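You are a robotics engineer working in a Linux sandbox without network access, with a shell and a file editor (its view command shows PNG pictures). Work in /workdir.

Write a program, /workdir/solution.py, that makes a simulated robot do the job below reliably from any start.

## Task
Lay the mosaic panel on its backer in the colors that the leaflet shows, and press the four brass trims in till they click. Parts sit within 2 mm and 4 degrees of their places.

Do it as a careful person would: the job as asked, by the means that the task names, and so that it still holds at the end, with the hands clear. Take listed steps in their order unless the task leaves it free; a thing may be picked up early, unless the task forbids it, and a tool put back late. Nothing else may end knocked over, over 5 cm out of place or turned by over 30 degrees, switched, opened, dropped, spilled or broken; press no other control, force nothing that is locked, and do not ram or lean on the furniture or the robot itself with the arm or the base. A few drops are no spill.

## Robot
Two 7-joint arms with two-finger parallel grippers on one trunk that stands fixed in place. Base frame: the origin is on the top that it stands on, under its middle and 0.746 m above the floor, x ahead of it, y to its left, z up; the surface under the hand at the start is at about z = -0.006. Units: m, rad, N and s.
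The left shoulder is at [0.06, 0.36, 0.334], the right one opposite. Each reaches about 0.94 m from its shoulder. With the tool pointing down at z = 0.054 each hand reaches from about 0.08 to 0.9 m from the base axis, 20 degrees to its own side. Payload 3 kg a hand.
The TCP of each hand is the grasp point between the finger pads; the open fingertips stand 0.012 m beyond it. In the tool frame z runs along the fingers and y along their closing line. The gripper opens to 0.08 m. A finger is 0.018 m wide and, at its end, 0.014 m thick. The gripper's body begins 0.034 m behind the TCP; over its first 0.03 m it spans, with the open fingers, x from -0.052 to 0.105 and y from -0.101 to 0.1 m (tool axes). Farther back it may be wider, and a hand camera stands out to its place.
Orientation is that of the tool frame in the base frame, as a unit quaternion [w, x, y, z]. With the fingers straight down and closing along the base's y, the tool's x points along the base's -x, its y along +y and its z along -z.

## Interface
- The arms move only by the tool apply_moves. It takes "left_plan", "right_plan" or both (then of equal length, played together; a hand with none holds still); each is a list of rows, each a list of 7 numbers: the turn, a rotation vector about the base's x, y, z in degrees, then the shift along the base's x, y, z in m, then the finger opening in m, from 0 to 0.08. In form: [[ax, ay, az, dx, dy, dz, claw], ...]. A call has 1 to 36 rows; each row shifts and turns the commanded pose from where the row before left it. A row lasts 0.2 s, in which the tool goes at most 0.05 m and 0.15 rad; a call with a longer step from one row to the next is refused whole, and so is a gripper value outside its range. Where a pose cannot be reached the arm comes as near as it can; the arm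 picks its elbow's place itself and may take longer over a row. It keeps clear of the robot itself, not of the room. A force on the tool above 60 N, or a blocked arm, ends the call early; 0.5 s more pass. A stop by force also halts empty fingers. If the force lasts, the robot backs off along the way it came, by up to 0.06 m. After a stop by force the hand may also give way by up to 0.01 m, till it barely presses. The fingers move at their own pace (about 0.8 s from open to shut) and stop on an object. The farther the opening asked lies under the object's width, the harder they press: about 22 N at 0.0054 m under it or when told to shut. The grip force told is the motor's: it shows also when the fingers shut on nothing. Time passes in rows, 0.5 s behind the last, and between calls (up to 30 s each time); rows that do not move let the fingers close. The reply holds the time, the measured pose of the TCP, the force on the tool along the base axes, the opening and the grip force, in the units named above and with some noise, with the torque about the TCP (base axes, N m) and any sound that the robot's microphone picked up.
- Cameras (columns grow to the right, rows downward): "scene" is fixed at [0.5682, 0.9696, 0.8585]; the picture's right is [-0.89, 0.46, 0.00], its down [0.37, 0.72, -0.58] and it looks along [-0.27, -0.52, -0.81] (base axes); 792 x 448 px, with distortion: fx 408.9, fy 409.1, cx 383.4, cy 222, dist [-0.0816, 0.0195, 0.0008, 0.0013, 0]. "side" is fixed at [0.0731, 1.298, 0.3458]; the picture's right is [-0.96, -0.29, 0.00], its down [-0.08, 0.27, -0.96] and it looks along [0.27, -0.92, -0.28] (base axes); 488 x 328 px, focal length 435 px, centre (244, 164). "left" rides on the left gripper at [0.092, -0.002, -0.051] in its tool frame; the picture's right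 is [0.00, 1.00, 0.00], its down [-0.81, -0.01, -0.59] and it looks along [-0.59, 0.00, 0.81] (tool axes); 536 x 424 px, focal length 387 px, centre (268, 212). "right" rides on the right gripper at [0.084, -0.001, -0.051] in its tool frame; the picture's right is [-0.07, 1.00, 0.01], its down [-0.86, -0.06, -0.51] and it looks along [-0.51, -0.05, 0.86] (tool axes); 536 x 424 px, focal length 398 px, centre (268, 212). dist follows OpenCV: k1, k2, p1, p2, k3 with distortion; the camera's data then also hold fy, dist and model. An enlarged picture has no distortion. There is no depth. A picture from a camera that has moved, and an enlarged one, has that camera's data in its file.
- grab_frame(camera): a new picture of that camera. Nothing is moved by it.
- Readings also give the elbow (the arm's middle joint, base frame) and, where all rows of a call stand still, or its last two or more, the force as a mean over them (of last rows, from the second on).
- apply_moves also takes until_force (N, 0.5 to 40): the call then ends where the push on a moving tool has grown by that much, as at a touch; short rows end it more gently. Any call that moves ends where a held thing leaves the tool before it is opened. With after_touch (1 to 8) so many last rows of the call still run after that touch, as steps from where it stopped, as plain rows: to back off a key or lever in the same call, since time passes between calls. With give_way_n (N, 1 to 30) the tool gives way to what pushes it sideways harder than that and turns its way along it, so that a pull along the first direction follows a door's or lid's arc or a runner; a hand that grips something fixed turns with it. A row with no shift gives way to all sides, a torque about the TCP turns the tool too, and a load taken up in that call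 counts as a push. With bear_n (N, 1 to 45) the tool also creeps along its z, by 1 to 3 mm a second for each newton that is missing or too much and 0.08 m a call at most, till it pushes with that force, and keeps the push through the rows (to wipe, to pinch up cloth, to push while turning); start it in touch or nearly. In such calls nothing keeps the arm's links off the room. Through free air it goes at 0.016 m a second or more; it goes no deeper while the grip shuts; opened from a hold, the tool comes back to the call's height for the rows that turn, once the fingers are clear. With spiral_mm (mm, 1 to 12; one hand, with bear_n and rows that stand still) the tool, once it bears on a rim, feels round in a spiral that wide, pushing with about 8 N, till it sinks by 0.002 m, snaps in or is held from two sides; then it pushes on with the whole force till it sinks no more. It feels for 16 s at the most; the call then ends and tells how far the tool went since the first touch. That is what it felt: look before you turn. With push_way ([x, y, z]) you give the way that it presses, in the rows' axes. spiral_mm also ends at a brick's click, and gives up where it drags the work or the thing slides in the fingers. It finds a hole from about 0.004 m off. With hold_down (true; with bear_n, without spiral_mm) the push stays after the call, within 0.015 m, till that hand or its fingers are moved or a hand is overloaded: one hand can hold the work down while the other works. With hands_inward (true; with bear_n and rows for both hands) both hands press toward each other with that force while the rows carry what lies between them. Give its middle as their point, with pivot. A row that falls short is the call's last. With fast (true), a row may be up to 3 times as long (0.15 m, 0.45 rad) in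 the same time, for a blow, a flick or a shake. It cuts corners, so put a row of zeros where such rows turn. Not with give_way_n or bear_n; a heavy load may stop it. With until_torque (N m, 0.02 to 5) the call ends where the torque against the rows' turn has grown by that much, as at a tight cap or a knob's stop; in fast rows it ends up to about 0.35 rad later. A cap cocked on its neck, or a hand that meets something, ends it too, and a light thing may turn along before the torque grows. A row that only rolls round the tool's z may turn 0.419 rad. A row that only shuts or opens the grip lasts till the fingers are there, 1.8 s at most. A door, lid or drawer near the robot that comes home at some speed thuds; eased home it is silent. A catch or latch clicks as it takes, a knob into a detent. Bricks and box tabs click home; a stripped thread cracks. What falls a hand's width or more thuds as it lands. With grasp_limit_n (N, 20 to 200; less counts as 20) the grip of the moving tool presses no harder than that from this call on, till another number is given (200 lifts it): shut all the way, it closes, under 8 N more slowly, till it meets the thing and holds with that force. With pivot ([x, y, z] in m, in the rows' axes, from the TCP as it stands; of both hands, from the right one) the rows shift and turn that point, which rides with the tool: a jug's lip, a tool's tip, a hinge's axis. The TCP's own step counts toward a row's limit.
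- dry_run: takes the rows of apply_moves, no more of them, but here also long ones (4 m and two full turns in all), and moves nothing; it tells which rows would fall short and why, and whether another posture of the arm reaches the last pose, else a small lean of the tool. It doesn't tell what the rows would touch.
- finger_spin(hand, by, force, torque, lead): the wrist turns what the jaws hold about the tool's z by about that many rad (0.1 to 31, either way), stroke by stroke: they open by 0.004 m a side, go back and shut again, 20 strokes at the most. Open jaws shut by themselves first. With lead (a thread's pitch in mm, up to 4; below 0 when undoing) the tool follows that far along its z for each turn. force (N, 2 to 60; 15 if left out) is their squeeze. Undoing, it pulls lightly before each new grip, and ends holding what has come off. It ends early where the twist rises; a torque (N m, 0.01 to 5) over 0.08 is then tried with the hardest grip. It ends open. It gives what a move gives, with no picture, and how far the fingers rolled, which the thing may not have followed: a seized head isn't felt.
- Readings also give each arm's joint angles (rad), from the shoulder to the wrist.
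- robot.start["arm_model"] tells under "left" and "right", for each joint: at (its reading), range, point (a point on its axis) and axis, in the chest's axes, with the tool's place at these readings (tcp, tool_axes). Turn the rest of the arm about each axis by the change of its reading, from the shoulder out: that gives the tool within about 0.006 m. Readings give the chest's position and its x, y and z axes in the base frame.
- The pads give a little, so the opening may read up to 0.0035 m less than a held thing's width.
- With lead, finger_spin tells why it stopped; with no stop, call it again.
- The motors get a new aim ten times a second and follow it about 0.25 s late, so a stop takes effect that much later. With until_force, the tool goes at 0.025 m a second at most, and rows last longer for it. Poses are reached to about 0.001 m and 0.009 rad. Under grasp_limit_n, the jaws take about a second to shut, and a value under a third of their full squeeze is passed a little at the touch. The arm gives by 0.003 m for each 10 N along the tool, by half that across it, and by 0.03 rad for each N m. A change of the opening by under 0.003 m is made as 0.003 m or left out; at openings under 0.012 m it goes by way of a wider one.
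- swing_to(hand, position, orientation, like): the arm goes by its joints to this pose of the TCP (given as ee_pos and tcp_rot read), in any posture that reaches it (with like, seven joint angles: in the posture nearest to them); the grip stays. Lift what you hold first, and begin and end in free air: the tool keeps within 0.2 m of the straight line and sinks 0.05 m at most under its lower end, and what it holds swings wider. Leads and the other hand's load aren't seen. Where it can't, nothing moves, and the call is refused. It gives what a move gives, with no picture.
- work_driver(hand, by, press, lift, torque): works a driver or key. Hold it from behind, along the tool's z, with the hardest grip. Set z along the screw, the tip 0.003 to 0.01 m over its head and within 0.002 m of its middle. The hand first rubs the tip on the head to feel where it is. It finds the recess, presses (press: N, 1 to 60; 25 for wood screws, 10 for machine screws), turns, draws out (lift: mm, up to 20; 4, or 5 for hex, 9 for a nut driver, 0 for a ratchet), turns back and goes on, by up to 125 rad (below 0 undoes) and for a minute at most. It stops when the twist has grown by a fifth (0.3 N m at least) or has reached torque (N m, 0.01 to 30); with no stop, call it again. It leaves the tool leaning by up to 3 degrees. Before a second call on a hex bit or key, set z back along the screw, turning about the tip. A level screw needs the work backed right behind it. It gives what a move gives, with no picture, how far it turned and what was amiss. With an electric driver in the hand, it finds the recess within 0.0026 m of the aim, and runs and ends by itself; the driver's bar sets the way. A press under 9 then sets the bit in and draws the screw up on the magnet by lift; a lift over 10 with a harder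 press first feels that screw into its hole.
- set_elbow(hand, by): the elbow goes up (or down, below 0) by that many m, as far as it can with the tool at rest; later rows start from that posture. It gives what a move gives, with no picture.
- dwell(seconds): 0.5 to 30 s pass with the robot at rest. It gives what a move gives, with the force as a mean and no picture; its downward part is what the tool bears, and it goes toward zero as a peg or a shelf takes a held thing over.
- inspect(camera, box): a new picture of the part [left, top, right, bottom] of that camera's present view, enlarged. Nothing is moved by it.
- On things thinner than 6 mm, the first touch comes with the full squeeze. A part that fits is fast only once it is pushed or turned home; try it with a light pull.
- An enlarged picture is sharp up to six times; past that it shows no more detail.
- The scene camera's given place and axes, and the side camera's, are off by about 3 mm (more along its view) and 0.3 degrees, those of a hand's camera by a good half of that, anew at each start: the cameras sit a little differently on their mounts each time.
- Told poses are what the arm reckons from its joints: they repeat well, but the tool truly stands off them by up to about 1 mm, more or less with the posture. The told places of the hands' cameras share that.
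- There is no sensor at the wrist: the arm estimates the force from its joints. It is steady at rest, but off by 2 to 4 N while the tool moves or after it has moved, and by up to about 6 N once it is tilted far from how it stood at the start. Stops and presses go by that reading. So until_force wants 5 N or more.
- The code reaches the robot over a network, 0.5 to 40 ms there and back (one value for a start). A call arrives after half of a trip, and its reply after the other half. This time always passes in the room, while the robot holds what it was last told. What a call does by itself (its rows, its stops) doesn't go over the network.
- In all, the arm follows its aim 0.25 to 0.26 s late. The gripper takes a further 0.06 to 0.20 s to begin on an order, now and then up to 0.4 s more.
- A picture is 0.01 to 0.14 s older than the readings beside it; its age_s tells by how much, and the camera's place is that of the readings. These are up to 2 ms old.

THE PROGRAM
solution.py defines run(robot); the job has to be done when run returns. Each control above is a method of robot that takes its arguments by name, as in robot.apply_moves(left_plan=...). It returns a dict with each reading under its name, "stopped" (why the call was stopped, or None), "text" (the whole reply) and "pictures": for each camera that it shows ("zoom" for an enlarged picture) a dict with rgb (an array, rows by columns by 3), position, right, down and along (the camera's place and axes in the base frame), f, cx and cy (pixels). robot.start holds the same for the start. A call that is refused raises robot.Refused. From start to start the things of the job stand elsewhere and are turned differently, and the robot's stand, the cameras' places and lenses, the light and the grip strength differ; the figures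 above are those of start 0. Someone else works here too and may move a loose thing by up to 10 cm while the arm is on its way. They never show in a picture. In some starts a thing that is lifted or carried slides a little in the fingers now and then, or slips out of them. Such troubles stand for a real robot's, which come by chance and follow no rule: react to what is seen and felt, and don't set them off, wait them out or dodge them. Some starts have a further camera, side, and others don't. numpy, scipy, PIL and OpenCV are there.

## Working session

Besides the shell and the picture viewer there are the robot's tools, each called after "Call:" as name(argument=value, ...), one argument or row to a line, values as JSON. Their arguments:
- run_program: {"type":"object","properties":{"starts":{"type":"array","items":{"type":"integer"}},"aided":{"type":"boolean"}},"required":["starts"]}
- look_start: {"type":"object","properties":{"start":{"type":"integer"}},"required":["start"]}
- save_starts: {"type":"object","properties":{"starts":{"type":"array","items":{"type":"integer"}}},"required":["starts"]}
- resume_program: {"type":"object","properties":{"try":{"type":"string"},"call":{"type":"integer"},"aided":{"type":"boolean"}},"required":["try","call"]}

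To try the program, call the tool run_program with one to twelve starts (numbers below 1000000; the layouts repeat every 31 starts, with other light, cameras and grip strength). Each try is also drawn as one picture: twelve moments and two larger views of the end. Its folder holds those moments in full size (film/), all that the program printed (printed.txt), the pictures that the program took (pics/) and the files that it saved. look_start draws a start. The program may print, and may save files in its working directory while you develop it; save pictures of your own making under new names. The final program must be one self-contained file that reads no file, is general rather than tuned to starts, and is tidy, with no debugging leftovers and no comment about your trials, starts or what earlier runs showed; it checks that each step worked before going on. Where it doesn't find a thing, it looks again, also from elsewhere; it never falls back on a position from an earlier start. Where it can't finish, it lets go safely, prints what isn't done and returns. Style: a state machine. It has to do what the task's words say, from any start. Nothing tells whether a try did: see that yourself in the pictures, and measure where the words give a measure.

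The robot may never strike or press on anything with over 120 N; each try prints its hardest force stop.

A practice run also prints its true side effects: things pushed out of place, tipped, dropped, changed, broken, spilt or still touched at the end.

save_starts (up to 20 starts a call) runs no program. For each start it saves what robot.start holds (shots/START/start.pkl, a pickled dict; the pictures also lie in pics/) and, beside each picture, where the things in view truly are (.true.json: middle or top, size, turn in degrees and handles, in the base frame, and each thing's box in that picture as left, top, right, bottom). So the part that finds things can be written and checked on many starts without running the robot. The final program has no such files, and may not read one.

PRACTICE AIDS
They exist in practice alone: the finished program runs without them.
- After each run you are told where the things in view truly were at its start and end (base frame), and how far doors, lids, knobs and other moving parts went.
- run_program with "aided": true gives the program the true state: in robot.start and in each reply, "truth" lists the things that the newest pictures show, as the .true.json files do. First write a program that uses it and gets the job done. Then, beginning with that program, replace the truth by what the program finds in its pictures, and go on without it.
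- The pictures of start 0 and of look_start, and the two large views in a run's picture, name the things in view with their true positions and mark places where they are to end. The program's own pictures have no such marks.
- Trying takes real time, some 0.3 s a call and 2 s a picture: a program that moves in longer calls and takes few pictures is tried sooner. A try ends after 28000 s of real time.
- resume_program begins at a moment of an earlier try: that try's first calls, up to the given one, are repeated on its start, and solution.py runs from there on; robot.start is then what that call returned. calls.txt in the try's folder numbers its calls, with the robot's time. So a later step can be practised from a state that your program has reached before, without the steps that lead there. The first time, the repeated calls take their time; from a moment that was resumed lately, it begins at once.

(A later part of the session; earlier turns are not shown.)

Call:
run_program(
  starts=[207,213,217,218,222,223,225,228],
  aided=true,
)

```text
start 207: the program ran to its end; ended at 1323 s after 882 calls; force stops 0; side effects: none; picture: runs/045_start207/film.png
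truly, at the start (base frame, m): ribbed backer middle [0.344, 0.336, 0.0], turned -91.0 degrees; long white tile middle [0.359, 0.538, -0.003], turned -89.0 degrees; short black tile middle [0.173, 0.125, -0.003], turned -112.0 degrees; medium brown tile middle [0.254, 0.678, -0.003], turned -81.0 degrees; medium green tile middle [0.189, 0.018, -0.003], turned -11.0 degrees; long brown tile middle [0.422, 0.541, -0.003], turned -80.0 degrees; short white tile middle [0.293, 0.73, -0.003], turned 90.0 degrees; short brown tile middle [0.238, 0.131, -0.003], turned -122.0 degrees; medium white tile middle [0.144, 0.685, -0.003], turned -92.0 degrees; long black tile middle [0.338, 0.66, -0.003], turned 88.0 degrees; long green tile middle [0.386, 0.686, -0.003], turned -98.0 degrees; medium black tile middle [0.329, 0.078, -0.003], turned 71.0 degrees; short brown tile middle [0.298, 0.145, -0.003], turned -106.0 degrees; medium brown tile middle [0.263, 0.567, -0.003], turned 94.0 degrees; short green tile middle [0.409, 0.078, -0.003], turned -82.0 degrees; long white tile middle [0.31, 0.544, -0.003], turned -89.0 degrees
truly, at the end (base frame, m): ribbed backer middle [0.338, 0.338, 0.0], turned -93.0 degrees; long white tile middle [0.395, 0.399, 0.009], turned -93.0 degrees; short black tile middle [0.392, 0.322, 0.009], turned -93.0 degrees; medium brown tile middle [0.388, 0.258, 0.009], turned -93.0 degrees; medium green tile middle [0.369, 0.414, 0.009], turned 87.0 degrees; long brown tile middle [0.365, 0.324, 0.009], turned -93.0 degrees; short white tile middle [0.36, 0.247, 0.009], turned -93.0 degrees; short brown tile middle [0.306, 0.249, 0.009], turned -93.0 degrees; medium white tile middle [0.339, 0.364, 0.009], turned 87.0 degrees; long black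 tile middle [0.334, 0.273, 0.009], turned -93.0 degrees; long green tile middle [0.314, 0.404, 0.009], turned 87.0 degrees; medium black tile middle [0.31, 0.315, 0.009], turned 87.0 degrees; short brown tile middle [0.343, 0.428, 0.009], turned -93.0 degrees; medium brown tile middle [0.288, 0.418, 0.009], turned -93.0 degrees; short green tile middle [0.285, 0.354, 0.009], turned -93.0 degrees; long white tile middle [0.28, 0.276, 0.009], turned 87.0 degrees
4 991 pick: the brass long trim is not where it was; 1162 pick: the brass long trim is not where it was; 1323 The mosaic is laid and all four trims have clicked.

start 213: the program ran to its end; ended at 1234 s after 817 calls; force stops 0; side effects: none; picture: runs/045_start213/film.png
truly, at the start (base frame, m): ribbed backer middle [0.375, 0.1, 0.006], turned -87.0 degrees; long white tile middle [0.223, 0.285, 0.003], turned -52.0 degrees; short black tile middle [0.312, 0.478, 0.003], turned -59.0 degrees; medium brown tile middle [0.359, 0.44, 0.003], turned -94.0 degrees; medium green tile middle [0.486, 0.413, 0.003], turned -85.0 degrees; long brown tile middle [0.39, 0.322, 0.003], turned -93.0 degrees; short white tile middle [0.216, 0.449, 0.003], turned -73.0 degrees; short brown tile middle [0.406, -0.135, 0.003], turned -56.0 degrees; medium white tile middle [0.353, -0.157, 0.003], turned -89.0 degrees; long black tile middle [0.462, 0.307, 0.003], turned -101.0 degrees; long green tile middle [0.404, 0.469, 0.003], turned 95.0 degrees; medium black tile middle [0.291, 0.319, 0.003], turned 91.0 degrees; short brown tile middle [0.096, 0.01, 0.003], turned -96.0 degrees; medium brown tile middle [0.32, -0.098, 0.003], turned -120.0 degrees; short green tile middle [0.263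, -0.114, 0.003], turned -99.0 degrees; long white tile middle [0.34, 0.31, 0.003], turned -106.0 degrees
truly, at the end (base frame, m): ribbed backer middle [0.364, 0.103, 0.006], turned -84.0 degrees; long white tile middle [0.318, 0.035, 0.014], turned 96.0 degrees; short black tile middle [0.417, 0.097, 0.014], turned -84.0 degrees; medium brown tile middle [0.303, 0.171, 0.014], turned -84.0 degrees; medium green tile middle [0.381, 0.18, 0.014], turned -84.0 degrees; long brown tile middle [0.391, 0.093, 0.014], turned -84.0 degrees; short white tile middle [0.399, 0.02, 0.014], turned 96.0 degrees; short brown tile middle [0.354, 0.189, 0.014], turned -84.0 degrees; medium white tile middle [0.361, 0.127, 0.014], turned -84.0 degrees; long black tile middle [0.37, 0.041, 0.014], turned -84.0 degrees; long green tile middle [0.33, 0.162, 0.014], turned 96.0 degrees; medium black tile middle [0.34, 0.076, 0.014], turned 96.0 degrees; short brown tile middle [0.347, 0.014, 0.014], turned -84.0 degrees; medium brown tile middle [0.424, 0.034, 0.014], turned -84.0 degrees; short green tile middle [0.31, 0.11, 0.014], turned -84.0 degrees; long white tile middle [0.409, 0.171, 0.014], turned -84.0 degrees
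4 640 place: stopped (right hand): the held thing left the too; 776 place: the long tile is not held as it should be; 1234 The mosaic is laid and all four trims have clicked.

start 217: the program ran to its end; ended at 1084 s after 737 calls; force stops 1, the hardest at 60 N; side effects: none; picture: runs/045_start217/film.png
truly, at the start (base frame, m): ribbed backer middle [0.407, 0.365, 0.002], turned -104.0 degrees; long white tile middle [0.407, 0.744, -0.001], turned -88.0 degrees; short black tile middle [0.393, 0.149, -0.001], turned -87.0 degrees; medium brown tile middle [0.355, 0.728, -0.001], turned -113.0 degrees; medium green tile middle [0.308, 0.113, -0.001], turned -167.0 degrees; long brown tile middle [0.521, 0.712, -0.001], turned -98.0 degrees; short white tile middle [0.329, 0.187, -0.001], turned -112.0 degrees; short brown tile middle [0.293, 0.2, -0.001], turned -107.0 degrees; medium white tile middle [0.284, 0.774, -0.001], turned -117.0 degrees; long black tile middle [0.339, 0.613, -0.001], turned 76.0 degrees; long green tile middle [0.434, 0.134, -0.001], turned 85.0 degrees; medium black tile middle [0.386, 0.561, -0.001], turned -123.0 degrees; short brown tile middle [0.195, 0.235, -0.001], turned -92.0 degrees; medium brown tile middle [0.219, 0.587, -0.001], turned -118.0 degrees; short green tile middle [0.459, 0.668, -0.001], turned 121.0 degrees; long white tile middle [0.5, 0.593, -0.001], turned 94.0 degrees
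truly, at the end (base frame, m): ribbed backer middle [0.394, 0.37, 0.002], turned -104.0 degrees; long white tile middle [0.457, 0.416, 0.01], turned -104.0 degrees; short black tile middle [0.441, 0.347, 0.01], turned -104.0 degrees; medium brown tile middle [0.426, 0.289, 0.01], turned -104.0 degrees; medium green tile middle [0.435, 0.433, 0.01], turned -104.0 degrees; long brown tile middle [0.416, 0.353, 0.01], turned -104.0 degrees; short white tile middle [0.399, 0.284, 0.01], turned -104.0 degrees; short brown tile middle [0.414, 0.451, 0.01], turned -104.0 degrees; medium white tile middle [0.4, 0.392, 0.01], turned -103.0 degrees; long black tile middle [0.38, 0.312, 0.01], turned 76.0 degrees; long green tile middle [0.384, 0.434, 0.01], turned 76.0 degrees; medium black tile middle [0.364, 0.354, 0.01], turned -104.0 degrees; short brown tile middle [0.35, 0.296, 0.01], turned -104.0 degrees; medium brown tile middle [0.363, 0.451, 0.01], turned -104.0 degrees; short green tile middle [0.349, 0.394, 0.01], turned -104.0 degrees; long white tile middle [0.331, 0.324, 0.01], turned -104.0 degrees
1 1084 The mosaic is laid and all four trims have clicked.

start 218: the program ran to its end; ended at 1243 s after 802 calls; force stops 0; side effects: none; picture: runs/045_start218/film.png
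truly, at the start (base frame, m): ribbed backer middle [0.355, -0.121, 0.002], turned -93.0 degrees; long white tile middle [0.436, 0.084, -0.001], turned 67.0 degrees; short black tile middle [0.35, -0.362, -0.001], turned -114.0 degrees; medium brown tile middle [0.46, 0.199, -0.001], turned -89.0 degrees; medium green tile middle [0.268, 0.26, -0.001], turned -86.0 degrees; long brown tile middle [0.416, -0.341, -0.001], turned -87.0 degrees; short white tile middle [0.236, -0.317, -0.001], turned -116.0 degrees; short brown tile middle [0.118, -0.206, -0.001], turned -141.0 degrees; medium white tile middle [0.131, 0.16, -0.001], turned -75.0 degrees; long black tile middle [0.273, 0.126, -0.001], turned 85.0 degrees; long green tile middle [0.392, 0.127, -0.001], turned -100.0 degrees; medium black tile middle [0.228, 0.127, -0.001], turned -100.0 degrees; short brown tile middle [0.285, -0.299, -0.001], turned -93.0 degrees; medium brown tile middle [0.347, 0.258, -0.001], turned -96.0 degrees; short green tile middle [0.386, 0.232, -0.001], turned -98.0 degrees; long white tile middle [0.318, 0.092, -0.001], turned -94.0 degrees
truly, at the end (base frame, m): ribbed backer middle [0.344, -0.126, 0.002], turned -90.0 degrees; long white tile middle [0.29, -0.189, 0.011], turned 90.0 degrees; short black tile middle [0.397, -0.138, 0.011], turned -90.0 degrees; medium brown tile middle [0.291, -0.05, 0.011], turned -90.0 degrees; medium green tile middle [0.371, -0.05, 0.011], turned -90.0 degrees; long brown tile middle [0.37, -0.138, 0.011], turned -90.0 degrees; short white tile middle [0.37, -0.215, 0.011], turned -90.0 degrees; short brown tile middle [0.316, -0.214, 0.011], turned -91.0 degrees; medium white tile middle [0.344, -0.101, 0.011], turned -90.0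 degrees; long black tile middle [0.344, -0.189, 0.011], turned 89.0 degrees; long green tile middle [0.318, -0.063, 0.011], turned -90.0 degrees; medium black tile middle [0.317, -0.15, 0.011], turned -90.0 degrees; short brown tile middle [0.345, -0.037, 0.011], turned -90.0 degrees; medium brown tile middle [0.397, -0.202, 0.011], turned -90.0 degrees; short green tile middle [0.29, -0.114, 0.011], turned -90.0 degrees; long white tile middle [0.398, -0.062, 0.011], turned -90.0 degrees
1 1243 The mosaic is laid and all four trims have clicked.

start 222: the program ran to its end; ended at 1172 s after 771 calls; force stops 0; side effects: none; picture: runs/045_start222/film.png
truly, at the start (base frame, m): ribbed backer middle [0.375, 0.04, 0.005], turned -96.0 degrees; long white tile middle [0.511, 0.4, 0.002], turned 89.0 degrees; short black tile middle [0.323, -0.148, 0.002], turned -67.0 degrees; medium brown tile middle [0.309, -0.213, 0.002], turned -162.0 degrees; medium green tile middle [0.287, 0.423, 0.002], turned 83.0 degrees; long brown tile middle [0.223, 0.298, 0.002], turned -87.0 degrees; short white tile middle [0.369, -0.148, 0.002], turned -77.0 degrees; short brown tile middle [0.326, 0.344, 0.002], turned -67.0 degrees; medium white tile middle [0.401, 0.254, 0.002], turned 96.0 degrees; long black tile middle [0.233, 0.449, 0.002], turned -115.0 degrees; long green tile middle [0.261, 0.245, 0.002], turned -115.0 degrees; medium black tile middle [0.461, 0.361, 0.002], turned -110.0 degrees; short brown tile middle [0.192, -0.158, 0.002], turned -112.0 degrees; medium brown tile middle [0.267, -0.144, 0.002], turned 96.0 degrees; short green tile middle [0.433, -0.211, 0.002], turned -105.0 degrees; long white tile middle [0.347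, 0.239, 0.002], turned -85.0 degrees
truly, at the end (base frame, m): ribbed backer middle [0.37, 0.038, 0.005], turned -95.0 degrees; long white tile middle [0.313, -0.017, 0.013], turned -95.0 degrees; short black tile middle [0.42, 0.022, 0.013], turned -95.0 degrees; medium brown tile middle [0.325, 0.115, 0.013], turned -95.0 degrees; medium green tile middle [0.401, 0.109, 0.013], turned -95.0 degrees; long brown tile middle [0.394, 0.024, 0.013], turned -95.0 degrees; short white tile middle [0.388, -0.048, 0.013], turned -95.0 degrees; short brown tile middle [0.336, -0.044, 0.013], turned -95.0 degrees; medium white tile middle [0.371, 0.062, 0.013], turned 85.0 degrees; long black tile middle [0.364, -0.023, 0.013], turned -95.0 degrees; long green tile middle [0.35, 0.102, 0.013], turned -95.0 degrees; medium black tile middle [0.342, 0.018, 0.013], turned -95.0 degrees; short brown tile middle [0.377, 0.123, 0.013], turned -95.0 degrees; medium brown tile middle [0.414, -0.038, 0.013], turned 85.0 degrees; short green tile middle [0.32, 0.054, 0.013], turned -95.0 degrees; long white tile middle [0.426, 0.094, 0.013], turned -95.0 degrees
2 301 pick: there is no free way for the arm; 1172 The mosaic is laid and all four trims have clicked.

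start 223: the program ran to its end; ended at 3508 s after 2183 calls; force stops 0; side effects: none; picture: runs/045_start223/film.png
truly, at the start (base frame, m): ribbed backer middle [0.369, -0.094, -0.002], turned -98.0 degrees; long white tile middle [0.354, 0.259, -0.004], turned 78.0 degrees; short black tile middle [0.239, -0.307, -0.004], turned 80.0 degrees; medium brown tile middle [0.365, 0.157, -0.004], turned -103.0 degrees; medium green tile middle [0.251, 0.104, -0.004], turned -78.0 degrees; long brown tile middle [0.31, 0.283, -0.004], turned -94.0 degrees; short white tile middle [0.366, -0.281, -0.004], turned -93.0 degrees; short brown tile middle [0.329, -0.364, -0.004], turned -170.0 degrees; medium white tile middle [0.171, 0.271, -0.004], turned -60.0 degrees; long black tile middle [0.259, 0.221, -0.004], turned -67.0 degrees; long green tile middle [0.403, 0.272, -0.004], turned -85.0 degrees; medium black tile middle [0.45, -0.315, -0.004], turned 92.0 degrees; short brown tile middle [0.162, -0.278, -0.004], turned -88.0 degrees; medium brown tile middle [0.441, 0.161, -0.004], turned -94.0 degrees; short green tile middle [0.319, -0.268, -0.004], turned -88.0 degrees; long white tile middle [0.117, 0.088, -0.004], turned 94.0 degrees
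truly, at the end (base frame, m): ribbed backer middle [0.33, -0.089, -0.002], turned -98.0 degrees; long white tile middle [0.388, -0.037, 0.007], turned 82.0 degrees; short black tile middle [0.378, -0.108, 0.007], turned 82.0 degrees; medium brown tile middle [0.37, -0.167, 0.007], turned -98.0 degrees; medium green tile middle [0.365, -0.022, 0.007], turned -98.0 degrees; long brown tile middle [0.353, -0.104, 0.007], turned -98.0 degrees; short white tile middle [0.343, -0.175, 0.007], turned -98.0 degrees; short brown tile middle [0.342, -0.007, 0.007], turned -98.0 degrees; medium white tile middle [0.334, -0.066, 0.007], turned -98.0 degrees; long black tile middle [0.322, -0.149, 0.007], turned -98.0 degrees; long green tile middle [0.314, -0.026, 0.007], turned -98.0 degrees; medium black tile middle [0.302, -0.109, 0.007], turned 82.0 degrees; short brown tile middle [0.294, -0.168, 0.007], turned -98.0 degrees; medium brown tile middle [0.29, -0.011, 0.007], turned -98.0 degrees; short green tile middle [0.281, -0.071, 0.007], turned -98.0 degrees; long white tile middle [0.271, -0.141, 0.007], turned 82.0 degrees
18 3111 choose: the fallen long trim is out of reach; 3345 choose: there is no room to get at the next part or its; 3508 Not done: brass long trim of step 8

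start 225: the program ran to its end; ended at 1387 s after 961 calls; force stops 1, the hardest at 60 N; side effects: none; picture: runs/045_start225/film.png
truly, at the start (base frame, m): ribbed backer middle [0.404, 0.4, 0.004], turned -95.0 degrees; long white tile middle [0.389, 0.757, 0.001], turned 75.0 degrees; short black tile middle [0.346, 0.196, 0.001], turned -94.0 degrees; medium brown tile middle [0.43, 0.602, 0.001], turned 84.0 degrees; medium green tile middle [0.234, 0.785, 0.001], turned 56.0 degrees; long brown tile middle [0.387, 0.622, 0.001], turned 90.0 degrees; short white tile middle [0.401, 0.206, 0.001], turned -108.0 degrees; short brown tile middle [0.265, 0.163, 0.001], turned -108.0 degrees; medium white tile middle [0.297, 0.619, 0.001], turned -103.0 degrees; long black tile middle [0.513, 0.737, 0.001], turned 76.0 degrees; long green tile middle [0.495, 0.613, 0.001], turned -111.0 degrees; medium black tile middle [0.325, 0.71, 0.001], turned -84.0 degrees; short brown tile middle [0.437, 0.148, 0.001], turned 119.0 degrees; medium brown tile middle [0.435, 0.732, 0.001], turned -120.0 degrees; short green tile middle [0.197, 0.232, 0.001], turned 86.0 degrees; long white tile middle [0.232, 0.626, 0.001], turned 84.0 degrees
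truly, at the end (base frame, m): ribbed backer middle [0.391, 0.405, 0.004], turned -95.0 degrees; long white tile middle [0.452, 0.466, 0.013], turned 85.0 degrees; short black tile middle [0.446, 0.387, 0.013], turned -95.0 degrees; medium brown tile middle [0.342, 0.488, 0.013], turned 85.0 degrees; medium green tile middle [0.426, 0.481, 0.013], turned 85.0 degrees; long brown tile middle [0.418, 0.389, 0.013], turned 85.0 degrees; short white tile middle [0.41, 0.31, 0.013], turned -95.0 degrees; short brown tile middle [0.399, 0.496, 0.013], turned -95.0 degrees; medium white tile middle [0.393, 0.43, 0.013], turned -95.0 degrees; long black tile middle [0.385, 0.338, 0.013], turned 85.0 degrees; long green tile middle [0.369, 0.473, 0.013], turned -95.0 degrees; medium black tile middle [0.361, 0.381, 0.013], turned -95.0 degrees; short brown tile middle [0.355, 0.316, 0.013], turned 85.0 degrees; medium brown tile middle [0.439, 0.321, 0.013], turned -95.0 degrees; short green tile middle [0.336, 0.422, 0.013], turned 85.0 degrees; long white tile middle [0.329, 0.343, 0.013], turned 85.0 degrees
6 651 place: the short tile is not held as it should be; 963 place: stopped (left hand): the held thing left the tool; 1387 The mosaic is laid and all four trims have clicked.

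start 228: the program ran to its end; ended at 1192 s after 791 calls; force stops 0; side effects: none; picture: runs/045_start228/film.png
truly, at the start (base frame, m): ribbed backer middle [0.377, -0.051, 0.002], turned -80.0 degrees; long white tile middle [0.313, 0.149, -0.001], turned 85.0 degrees; short black tile middle [0.385, -0.333, -0.001], turned 94.0 degrees; medium brown tile middle [0.198, 0.299, -0.001], turned -83.0 degrees; medium green tile middle [0.363, 0.159, -0.001], turned -95.0 degrees; long brown tile middle [0.195, 0.148, -0.001], turned -70.0 degrees; short white tile middle [0.483, -0.299, -0.001], turned 140.0 degrees; short brown tile middle [0.357, -0.266, -0.001], turned 104.0 degrees; medium white tile middle [0.429, -0.266, -0.001], turned 93.0 degrees; long black tile middle [0.288, 0.291, -0.001], turned 77.0 degrees; long green tile middle [0.436, 0.18, -0.001], turned -89.0 degrees; medium black tile middle [0.349, 0.336, -0.001], turned -91.0 degrees; short brown tile middle [0.099, 0.165, -0.001], turned -78.0 degrees; medium brown tile middle [0.25, 0.145, -0.001], turned 99.0 degrees; short green tile middle [0.108, -0.219, -0.001], turned -55.0 degrees; long white tile middle [0.401, 0.308, -0.001], turned 105.0 degrees
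truly, at the end (base frame, m): ribbed backer middle [0.341, -0.071, 0.002], turned -80.0 degrees; long white tile middle [0.384, 0.001, 0.011], turned 100.0 degrees; short black tile middle [0.397, -0.075, 0.011], turned 100.0 degrees; medium brown tile middle [0.275, -0.004, 0.011], turned -80.0 degrees; medium green tile middle [0.355, 0.01, 0.011], turned -80.0 degrees; long brown tile middle [0.37, -0.079, 0.011], turned -80.0 degrees; short white tile middle [0.383, -0.156, 0.011], turned 100.0 degrees; short brown tile middle [0.326, 0.017, 0.011], turned 100.0 degrees; medium white tile middle [0.337, -0.047, 0.011], turned 100.0 degrees; long black tile middle [0.352, -0.135, 0.011], turned 100.0 degrees; long green tile middle [0.304, -0.012, 0.011], turned -80.0 degrees; medium black tile middle [0.319, -0.101, 0.011], turned -80.0 degrees; short brown tile middle [0.33, -0.165, 0.011], turned 100.0 degrees; medium brown tile middle [0.408, -0.138, 0.011], turned 100.0 degrees; short green tile middle [0.285, -0.068, 0.011], turned -80.0 degrees; long white tile middle [0.299, -0.144, 0.011], turned 100.0 degrees
3 64 gauge: the backer was not seen well enough to gauge the c; 654 place: stopped (right hand): the held thing left the too; 1192 The mosaic is laid and all four trims have clicked.
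```

```bash
cd /workdir && cat lg.sh; grep -n "step 8" runs/045_start223/log.txt | head -3; ./lg.sh 045_start223 | awk '/step 8/{f=1} f' | grep -v "backer 0" | cut -c1-150 | head -120
```

```text
#!/bin/bash
# usage: lg.sh run [from] [to]  -- compact log
awk -v a=${2:-0} -v b=${3:-99999} '{ if ($1 ~ /^[0-9]+\.[0-9]$/) t=$1; if (t+0>=a && t+0<=b) print }' runs/$1/log.txt | grep -v "REFUSED\| regain$\| let_go$\| pick$\| place$\| seat$\| put$\| drag$\| fish$\| shove$" | sed 's/array(//; s/  */ /g' | cut -c1-130
315:1212.7 CHOOSE left pick brass long trim of step 8 long trim [ 0.15  -0.094] [0.123 0.014] lean 0 cost 1.3 cpu 0.1
342:1294.8 CHOOSE left pick brass long trim of step 8 long trim [ 0.19  -0.124] [0.209 0.025] lean 0 cost 0.6 cpu 0.1
535:Not done: brass long trim of step 8
1212.7 CHOOSE left pick brass long trim of step 8 long trim [ 0.15 -0.094] [0.123 0.014] lean 0 cost 1.3 cpu 0.1
 #99 box 0.97 d [-0.7 1.4 0. ] [-0. 0. 0.5]
 touch 0.2 over table, 6.2 over lowest
 lifted along 0.000 width 10.0 F [ 2.4 1.3 -0.8] T [-0.13 0.15 -0.04]
 width -1.2
 #100 box 0.73 d [-0. 0.1 -0.1] [-0. 0. 0.]
 touch 22.4 over table, 7.8 over lowest
1246.2 latch
 touch 27.4 over table, 4.9 over lowest
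 heard snap | stopped None
 press 14 0.3 [-0.1, 1.6, 7.6]
1251.3 CHOOSE left pick None long trim [ 0.229 -0.137] [-0.039 0.013] lean 0 cost 0.1 cpu 3.3
 #101 box 0.97 d [-0.7 -1. 0. ] [ 0. -0. -0.3]
 touch 0.5 over table, 6.5 over lowest
 lifted along 0.054 width 10.6 F [ 0.7 -1.1 -1.1] T [ 0.07 0.05 -0.05]
 width -0.6
 touch 2.1 over table, 8.0 over lowest
1276.6 CHOOSE left drag None None [ 0.343 -0.09 ] [-0.017 0.002] lean 0 cost -0.1 cpu 0.5
 touch 20.6 over table, 13.7 over lowest
1294.8 CHOOSE left pick brass long trim of step 8 long trim [ 0.19 -0.124] [0.209 0.025] lean 0 cost 0.6 cpu 0.1
 #104 box 0.97 d [-0.6 -0. 0. ] [ 0. 0. -0.9]
 touch 0.4 over table, 6.4 over lowest
 lifted along 0.000 width 10.0 F [-0.1 -1.3 -1.2] T [ 0.23 -0.14 -0.12]
 width -1.2
 heard None | stopped stopped (left hand): the held thing left the tool; the commanded pose 
place: stopped (left hand): the held thing left the tool; the commanded pose is now the measured one
 #108 stray brass 241 0.97 ([ 0.453, -0.115, 0.005]), 'yaw 84 tilt 2 h 11')
1340.0 CHOOSE left shove None long trim [ 0.453 -0.115] [0.001 0.014] lean 18 cost 0.7 cpu 1.2
 touch 13.6 over table, 10.4 over lowest
 #112 stray brass 241 0.97 ([ 0.455, -0.101, 0.005]), 'yaw 84 tilt 5 h 11')
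1394.1 CHOOSE left shove None long trim [ 0.455 -0.101] [0.001 0.014] lean 18 cost 0.7 cpu 1.1
 touch 13.3 over table, 10.1 over lowest
 #116 stray brass 241 0.96 ([ 0.458, -0.089, 0.005]), 'yaw 84 tilt 7 h 11')
1453.3 CHOOSE left shove None long trim [ 0.458 -0.089] [0.001 0.014] lean 18 cost 0.7 cpu 1.1
 touch 13.4 over table, 10.2 over lowest
 #120 stray brass 241 0.97 ([ 0.46 , -0.077, 0.005]), 'yaw 84 tilt 6 h 11')
1505.2 CHOOSE left shove None long trim [ 0.46 -0.077] [0.001 0.014] lean 18 cost 0.8 cpu 1.1
 touch 13.4 over table, 10.2 over lowest
 #124 stray brass 241 0.97 ([ 0.462, -0.065, 0.005]), 'yaw 84 tilt 6 h 11')
1558.4 CHOOSE left shove None long trim [ 0.462 -0.065] [0.001 0.014] lean 18 cost 0.8 cpu 1.1
 touch 13.4 over table, 10.2 over lowest
 #128 stray brass 241 0.97 ([ 0.465, -0.053, 0.005]), 'yaw 84 tilt 6 h 11')
1613.2 CHOOSE left shove None long trim [ 0.465 -0.053] [0.001 0.014] lean 18 cost 0.8 cpu 1.1
 touch 13.1 over table, 9.9 over lowest
 #132 stray brass 241 0.97 ([ 0.468, -0.041, 0.005]), 'yaw 84 tilt 5 h 11')
1672.2 CHOOSE left shove None long trim [ 0.468 -0.041] [0.001 0.014] lean 18 cost 0.8 cpu 1.1
 touch 13.2 over table, 10.0 over lowest
 #136 stray brass 241 0.97 ([ 0.468, -0.028, 0.005]), 'yaw 84 tilt 6 h 11')
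1728.9 CHOOSE left shove None long trim [ 0.468 -0.028] [0.001 0.014] lean 18 cost 0.8 cpu 1.2
 touch 13.2 over table, 10.0 over lowest
 #140 stray brass 241 0.97 ([ 0.471, -0.016, 0.005]), 'yaw 85 tilt 5 h 11')
1785.9 CHOOSE left shove None long trim [ 0.471 -0.016] [0.001 0.014] lean 18 cost 0.8 cpu 1.1
 touch 13.2 over table, 10.0 over lowest
 #144 stray brass 241 0.97 ([ 0.473, -0.004, 0.005]), 'yaw 85 tilt 6 h 11')
1841.9 CHOOSE left shove None long trim [ 0.473 -0.004] [0.001 0.014] lean 18 cost 0.7 cpu 2.0
 touch 13.2 over table, 10.1 over lowest
 #148 stray brass 241 0.97 ([0.475, 0.009, 0.005]), 'yaw 85 tilt 6 h 11')
1897.7 CHOOSE left shove None long trim [0.475 0.009] [0.001 0.014] lean 18 cost 0.8 cpu 2.0
 touch 13.1 over table, 9.9 over lowest
 #152 stray brass 241 0.97 ([0.476, 0.022, 0.005]), 'yaw 86 tilt 6 h 11')
1953.9 CHOOSE left shove None long trim [0.476 0.022] [0.001 0.014] lean 18 cost 0.8 cpu 1.1
 touch 13.3 over table, 10.1 over lowest
 #156 stray brass 241 0.97 ([0.479, 0.035, 0.005]), 'yaw 87 tilt 6 h 11')
2010.0 CHOOSE left shove None long trim [0.479 0.035] [0.001 0.014] lean 19 cost 0.7 cpu 5.4
 touch 17.6 over table, 14.4 over lowest
 #160 stray brass 241 0.96 ([0.48 , 0.049, 0.005]), 'yaw 87 tilt 6 h 11')
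2067.6 CHOOSE right shove None long trim [0.48 0.049] [0.001 0.014] lean 19 cost 0.7 cpu 3.7
 touch 17.3 over table, 14.1 over lowest
 #164 stray brass 241 0.95 ([0.481, 0.062, 0.005]), 'yaw 88 tilt 8 h 11')
2111.0 CHOOSE left shove None long trim [0.481 0.062] [0. 0.014] lean 19 cost 0.9 cpu 4.2
 touch 17.7 over table, 14.5 over lowest
 #168 stray brass 241 0.96 ([0.484, 0.075, 0.005]), 'yaw 90 tilt 7 h 11')
choose: the fallen long trim is out of reach
2172.9 survey
 parts 1 of 1, cpu 8.8
2239.0 survey
 parts 1 of 1, cpu 4.1
2278.1 survey
 parts 1 of 1, cpu 8.7
2357.0 survey
 parts 1 of 1, cpu 4.2
2395.8 survey
 parts 1 of 1, cpu 9.2
2473.6 survey
 parts 0 of 1, cpu 9.3
 #241 stray brass 241 0.00 None
 #244 stray brass 241 0.00 None
 #247 stray brass 241 0.96 ([0.484, 0.075, 0.005]), 'yaw 89 tilt 4 h 11')
choose: the fallen long trim is out of reach
 #251 stray brass 241 0.00 None
 #254 stray brass 241 0.00 None
 #257 stray brass 241 0.00 None
 #260 stray brass 241 0.00 None
 #263 stray brass 241 0.00 None
 #266 stray brass 241 0.00 None
 #269 stray brass 241 0.00 None
2820.0 survey
 parts 1 of 1, cpu 9.2
2894.1 survey
 parts 1 of 1, cpu 9.0
2964.0 survey
 parts 0 of 1, cpu 9.1
 #313 stray brass 241 0.00 None
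 #316 stray brass 241 0.00 None
 #319 stray brass 241 0.90 ([0.484, 0.075, 0.005]), 'yaw 89 tilt 3 h 11')
choose: the fallen long trim is out of reach
 #323 stray brass 241 0.00 None
 #326 stray brass 241 0.00 None
 #329 stray brass 241 0.00 None
 #332 stray brass 241 0.00 None
 #335 stray brass 241 0.00 None
 #338 stray brass 241 0.00 None
 #341 stray brass 241 0.00 None
3286.5 survey
 parts 1 of 1, cpu 8.9
3357.9 survey
 parts 0 of 1, cpu 9.0
 #371 stray brass 241 0.34 ([ 0.269, -0.089, 0.035]), 'yaw 82 tilt 11 h 15')
 #374 stray brass 241 0.00 None
 #377 stray brass 241 0.94 ([0.484, 0.075, 0.005]), 'yaw 89 tilt 6 h 11')
```

View /workdir/runs/045_start223/film.png

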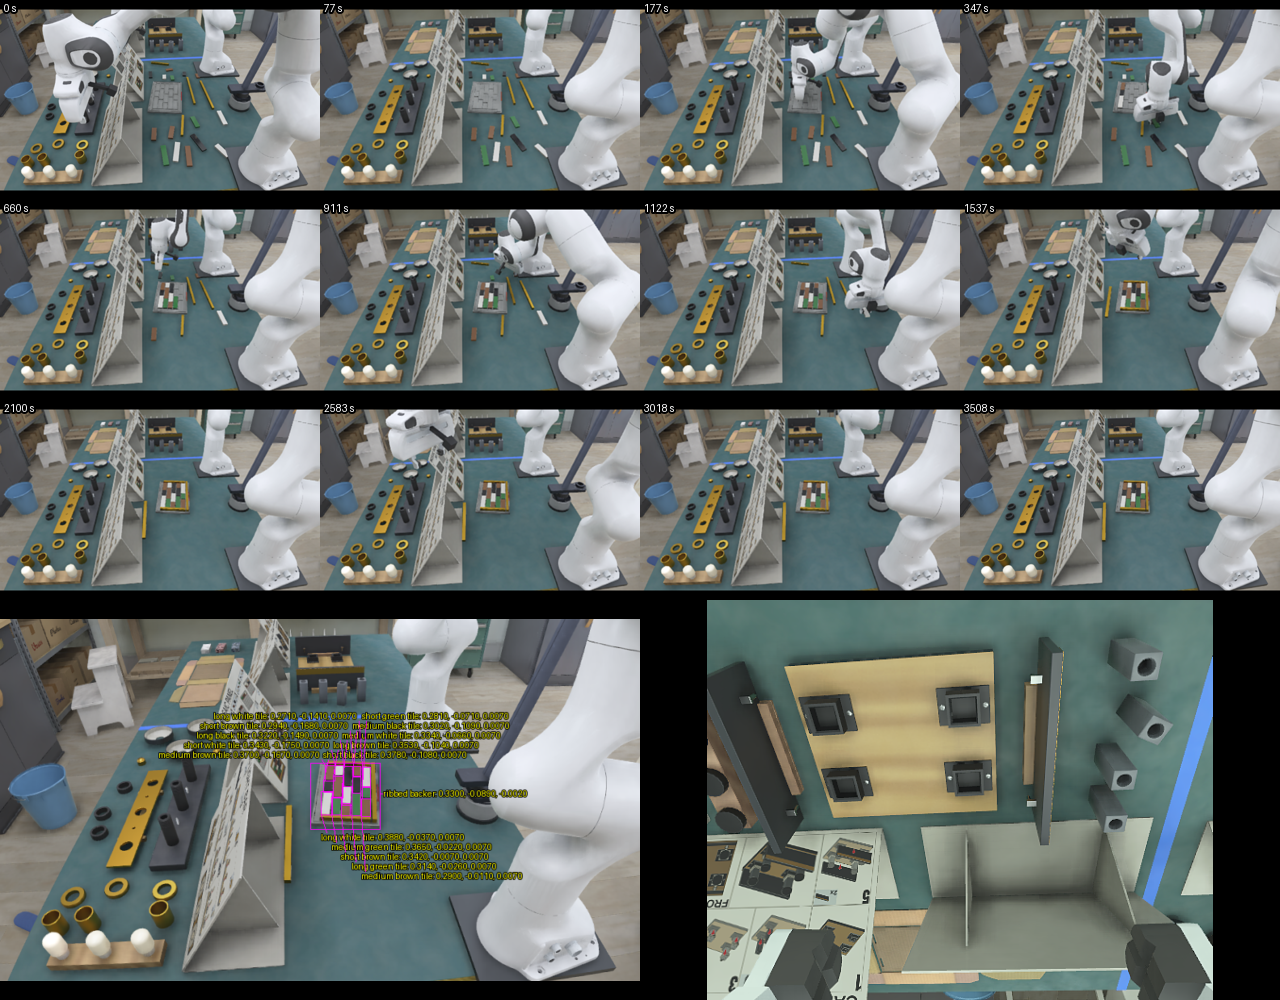

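```bash
cd /workdir && cat src/f_find.py | sed -n '/^class Part/,$p' | head -230; grep -n "class Part" -B2 -A22 src/d_kit.py; cat o83.txt | tr -d '\0' | head -30
```

```text
42-
43-@dataclass(eq=False)
44:class Part:
45-    """A loose tile or trim."""
46-    kind: str
47-    box: Box
48-    colour: str = ""
49-    stray: bool = False           # it lies on its side, or on something other than the table
50-    upside_down: bool = False
51-    tint: np.ndarray | None = None
52-    score: float = 0.0            # how clearly it was seen
53-
54-    @property
55-    def on_side(self):
56-        return self.box.size.argmin() != SIZES[self.kind].argmin()
57-
58-    def fits(self, slot):
59-        return (self.kind, self.colour) == (slot.kind, slot.colour)
60-
61-
62-@dataclass(frozen=True, eq=False)
63-class Backer:
64-    pose: Pose
65-    scale: float
66-
1 FAIL short trim [0.204, -0.532] yaw 143 stand 0.166 backer 0.241 step 7 moves 0 t 282
1 FAIL short trim [0.087, -0.426] yaw 70 stand 0.328 backer 0.151 step 7 moves 0 t 364
6 FAIL short tile [0.124, -0.428] yaw 111 stand 0.338 backer 0.210 step 5 moves 0 t 166
5 None medium tile [0.213, 0.38] yaw 133 stand 0.297 backer 0.164 step 3 moves 2 t 50
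5 FAIL long tile [0.15, 0.325] yaw 51 stand 0.353 backer 0.187 step 3 moves 0 t 332
5 FAIL long tile [0.116, 0.38] yaw 0 stand 0.380 backer 0.189 step 4 moves 0 t 154
11 FAIL medium tile [0.48, -0.142] yaw 90 stand 0.012 backer 0.005 step 4 moves 2 t 2
12 None long trim [0.127, 0.413] yaw 113 stand 0.314 backer 0.077 step 8 moves 2 t 39
10 FAIL short tile [0.178, -0.36] yaw 65 stand 0.247 backer 0.095 step 3 moves 3 t 259
14 FAIL medium tile [0.089, 0.25] yaw 57 stand 0.389 backer 0.150 step 3 moves 2 t 193
16 FAIL short tile [0.133, 0.284] yaw 16 stand 0.307 backer 0.206 step 2 moves 0 t 353
18 FAIL short tile [0.098, -0.272] yaw 58 stand 0.347 backer 0.136 step 5 moves 0 t 274
19 FAIL long tile [0.476, 0.01] yaw 91 stand 0.017 backer 0.001 step 2 moves 2 t 1
27 None medium tile [0.245, -0.08] yaw 56 stand 0.206 backer 0.011 step 2 moves 2 t 32
27 FAIL short tile [0.138, 0.333] yaw 111 stand 0.357 backer 0.116 step 3 moves 0 t 332
988 15
44, 0.099] yaw 81 stand 0.008 backer 0.026 step 2 moves 15 t 3
```

```bash
cd /workdir && sed -n '/^def can_rest/,/^def find_backer/p' src/f_find.py | head -130; grep -n "def fallen_part" -A12 src/*.py; sed -n '/^class Box/,$p' src/a_base.py | head -48
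```

```text
def can_rest(box, solids, table, slack):
    """Whether a box lies on the table or on one of the solids: neither in them nor in the air, give or take slack."""
    def sunk(by):
        points = grid(box.pose * flat_pose(0, 0, -box.size[2] / 2, 0), *box.size[:2] / 2 - 3 * MM, 3 * MM) - by * UP
        return points[..., 2].min() < table or any(solid.contains(points).any() for solid in solids)

    return not sunk(-slack) and (sunk(RIB_HIGH) or sunk(RIB_HIGH + slack))


def find_stray(views, greys, size, colour, middle, radius, seats, possible):
    """A part that may have fallen anyhow, even into one of the seats, out of views from several sides.

    Gives its box and a score; possible(box, slack) tells where a part can lie.
    """
    faces = [top_colour] + [flank_colour] * (colour == "black")      # a glossy black top can look just like the backer

    def likely(box, slack):
        tints = [seen / grey for view, grey in zip(views, greys) for face in faces
                 if (seen := face(view, box)) is not None]
        return tints and is_colour(min(tints, key=sum), colour) and possible(box, slack)

    def fit(guess, reach):
        box, score = fit_box(views, guess, reach, (5 * MM, 5 * MM, 6 * MM, 0.3, 0.01 / size[0], 0.1))
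        return box, score - 0.4 * max(0.0, box.pose.tilt - 0.1)

    guesses = sorted((guess for view in views for guess in lying_shapes(view, size, middle, radius)),
                     key=lambda guess: -guess[0])
    fits = [fit(box, 6 * MM) for box in itertools.islice((box for _, box in guesses if likely(box, 9 * MM)), 40)]
    fits += [fit(seat, 3 * MM) for seat in seats if np.linalg.norm(seat.pose.pos - middle) < radius]
    return max((found for found in fits if likely(found[0], 3 * MM)), key=lambda found: found[1], default=(None, 0))


def fallen_part(kind, colour, box, table):
    """The part in a box that find_stray gave. Of its roll only as much is kept as a hand can follow."""
    flat = box.levelled()
    if flat.bottom < table + 2.5 * MM:
        part = Part(kind, flat.shifted((table - flat.bottom) * UP), colour)
        return replace(part, stray=part.on_side)
    roll = np.arcsin(box.pose.rot[2, 1])
    excess = roll - np.clip(roll, -0.22, 0.22)
    pose = box.pose.nudged([0, 0, -abs(excess) * box.size[1] / 2, -excess, 0, 0])
    return Part(kind, Box(pose, box.size), colour, stray=True)


def merge_parts(sightings, slots):
    """One part for each of the slots that it can fill, out of sightings that may repeat or contradict each other."""
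    parts = []
    for part in sorted(sightings, key=lambda part: -part.score):
        same = next((other for other in parts if part.box.gap(other.box) < -4 * MM), None)
        if same is None:
            parts.append(part)
        elif same.kind == part.kind:
            same.tint = min(same.tint, part.tint, key=sum)
    cost = np.array([[colour_gap(part.tint, TINTS[slot.colour]) - 0.2 * part.score if part.kind == slot.kind else 9
                      for slot in slots] for part in parts]).reshape(len(parts), len(slots))
    pairs = [(i, j) for i, j in zip(*linear_sum_assignment(np.minimum(cost, 0))) if cost[i, j] < 0]
    return [replace(parts[i], colour=slots[j].colour) for i, j in pairs]


def brass_frames(rgb):
    """The corners, clockwise, of the closed brass frames in a picture."""
    rgb = cv2.GaussianBlur(rgb, (0, 0), 0.7) / np.percentile(rgb, 97, (0, 1))
    brass = (rgb[..., :2].min(2) - rgb[..., 2] > 0.24 * rgb.max(2) + 0.02).astype(np.uint8)
    brass = cv2.morphologyEx(brass, cv2.MORPH_CLOSE, np.ones((5, 5)))
    frames = []
    for contour in cv2.findContours(brass, cv2.RETR_EXTERNAL, cv2.CHAIN_APPROX_SIMPLE)[0]:
        hull = cv2.convexHull(contour)
        if cv2.contourArea(contour) > max(1500, 0.85 * cv2.contourArea(hull), 0.035 * cv2.arcLength(hull, True) ** 2):
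            corners = cv2.approxPolyN(hull, 4).reshape(4, 2).astype(np.float32)
            frames.append(corners if cv2.contourArea(corners, True) > 0 else corners[::-1])
    return frames


def read_figure(rgb, corners):
    """The rows of (kind, colour) in the leaflet's figure of the finished panel, or None if it is unclear."""
    margin, half = 30, (FIELD / 2 + (CHANNEL + SIZES["long trim"][1]) / 2) / MM
    middle = half + margin
    upright = np.float32(middle + half * [[-1, -1], [1, -1], [1, 1], [-1, 1]])
    turned = np.array([cv2.warpPerspective(rgb, cv2.getPerspectiveTransform(np.roll(corners, k, 0), upright),
                                           (2 * middle).astype(int)) for k in range(4)])

    def patch(figure, left, top, right, bottom):
        (left, top), (right, bottom) = np.round(middle + [[left, top], [right, bottom]]).astype(int)
        return figure[top:bottom, left:right]

    def mark(figure):
        red, green, blue = patch(figure, -25, half[1], 25, half[1] + 18).mean(1).T
        return np.max(red - green - np.abs(green - blue))

    figure = max(turned / np.percentile(turned[0], 80, (0, 1)), key=mark)
    layouts = [kinds for count in (3, 4) for kinds in itertools.product(TILES, repeat=count)
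               if abs(sum(SIZES[kind][0] + JOINT for kind in kinds) - FIELD[0]) < MM]

    def reading(number, kinds):
        row, worst, y = [], 0.0, (number - ROWS // 2) * ROW_PITCH / MM
        joints = (np.cumsum([0] + [SIZES[kind][0] + JOINT for kind in kinds]) - FIELD[0] / 2) / MM
        for kind, (left, right) in zip(kinds, itertools.pairwise(joints)):
            inks = np.median(patch(figure, left + 9, y - 4, right - 9, y + 4), 0)
            gap, colour = min((max(colour_gap(ink, INKS[colour]) for ink in inks), colour) for colour in INKS)
            row.append((kind, colour))
            worst = max(worst, gap)
        return worst, tuple(row)

    gaps, rows = zip(*(min(reading(number, kinds) for kinds in layouts) for number in range(ROWS)))
    return rows if max(gaps) < 0.16 and mark(figure) > 0.02 else None


def read_leaflet(view):
    """The readings of all figures of the finished panel that a view shows."""
    return [rows for corners in brass_frames(view.rgb) if (rows := read_figure(view.rgb, corners))]


src/f_find.py:129:def fallen_part(kind, colour, box, table):
src/f_find.py-130-    """The part in a box that find_stray gave. Of its roll only as much is kept as a hand can follow."""
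src/f_find.py-131-    flat = box.levelled()
src/f_find.py-132-    if flat.bottom < table + 2.5 * MM:
src/f_find.py-133-        part = Part(kind, flat.shifted((table - flat.bottom) * UP), colour)
src/f_find.py-134-        return replace(part, stray=part.on_side)
src/f_find.py-135-    roll = np.arcsin(box.pose.rot[2, 1])
src/f_find.py-136-    excess = roll - np.clip(roll, -0.22, 0.22)
src/f_find.py-137-    pose = box.pose.nudged([0, 0, -abs(excess) * box.size[1] / 2, -excess, 0, 0])
src/f_find.py-138-    return Part(kind, Box(pose, box.size), colour, stray=True)
src/f_find.py-139-
src/f_find.py-140-
src/f_find.py-141-def merge_parts(sightings, slots):
class Box:
    """A cuboid about its middle: x is its length, y its width, z its height."""
    pose: Pose
    size: np.ndarray

    def corners(self):
        return self.pose.to_world(CORNERS * self.size)

    def grown(self, margin):
        return Box(self.pose, self.size + 2 * np.asarray(margin))

    def shifted(self, by):
        return Box(self.pose.shifted(by), self.size)

    def rolled(self, quarters):
        """The same cuboid with its axes turned by an odd number of quarter turns about its length."""
        return Box(self.pose.nudged([0, 0, 0, quarters * np.pi / 2, 0, 0]), self.size[[0, 2, 1]])

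    def levelled(self):
        return Box(flat_pose(*self.pose.pos, self.pose.yaw), self.size)

    @cached_property
    def radius(self):
        return math.hypot(*self.size[:2]) / 2

    @property
    def top(self):
        return float(self.corners()[:, 2].max())

    @property
    def bottom(self):
        return float(self.corners()[:, 2].min())

    def gap(self, other):
        """Clearance between two level boxes seen from above (below 0: they overlap)."""
        axes = np.hstack([self.pose.rot[:2, :2], other.pose.rot[:2, :2]])
        halves = np.concatenate([self.size[:2], other.size[:2]]) / 2
        return float((np.abs((other.pose.pos - self.pose.pos)[:2] @ axes) - halves @ np.abs(axes.T @ axes)).max())

    def contains(self, points):
        return np.all(np.abs(self.pose.to_local(points)) < self.size / 2, -1)

    def hides(self, eye, points):
        """Which of the points lie in or behind the box as seen from the eye."""
        start = self.pose.to_local(eye)
        way = self.pose.to_local(points) - start + 1e-12
        t1, t2 = (-self.size / 2 - start) / way, (self.size / 2 - start) / way
        enter, leave = np.minimum(t1, t2).max(-1), np.maximum(t1, t2).min(-1)
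```

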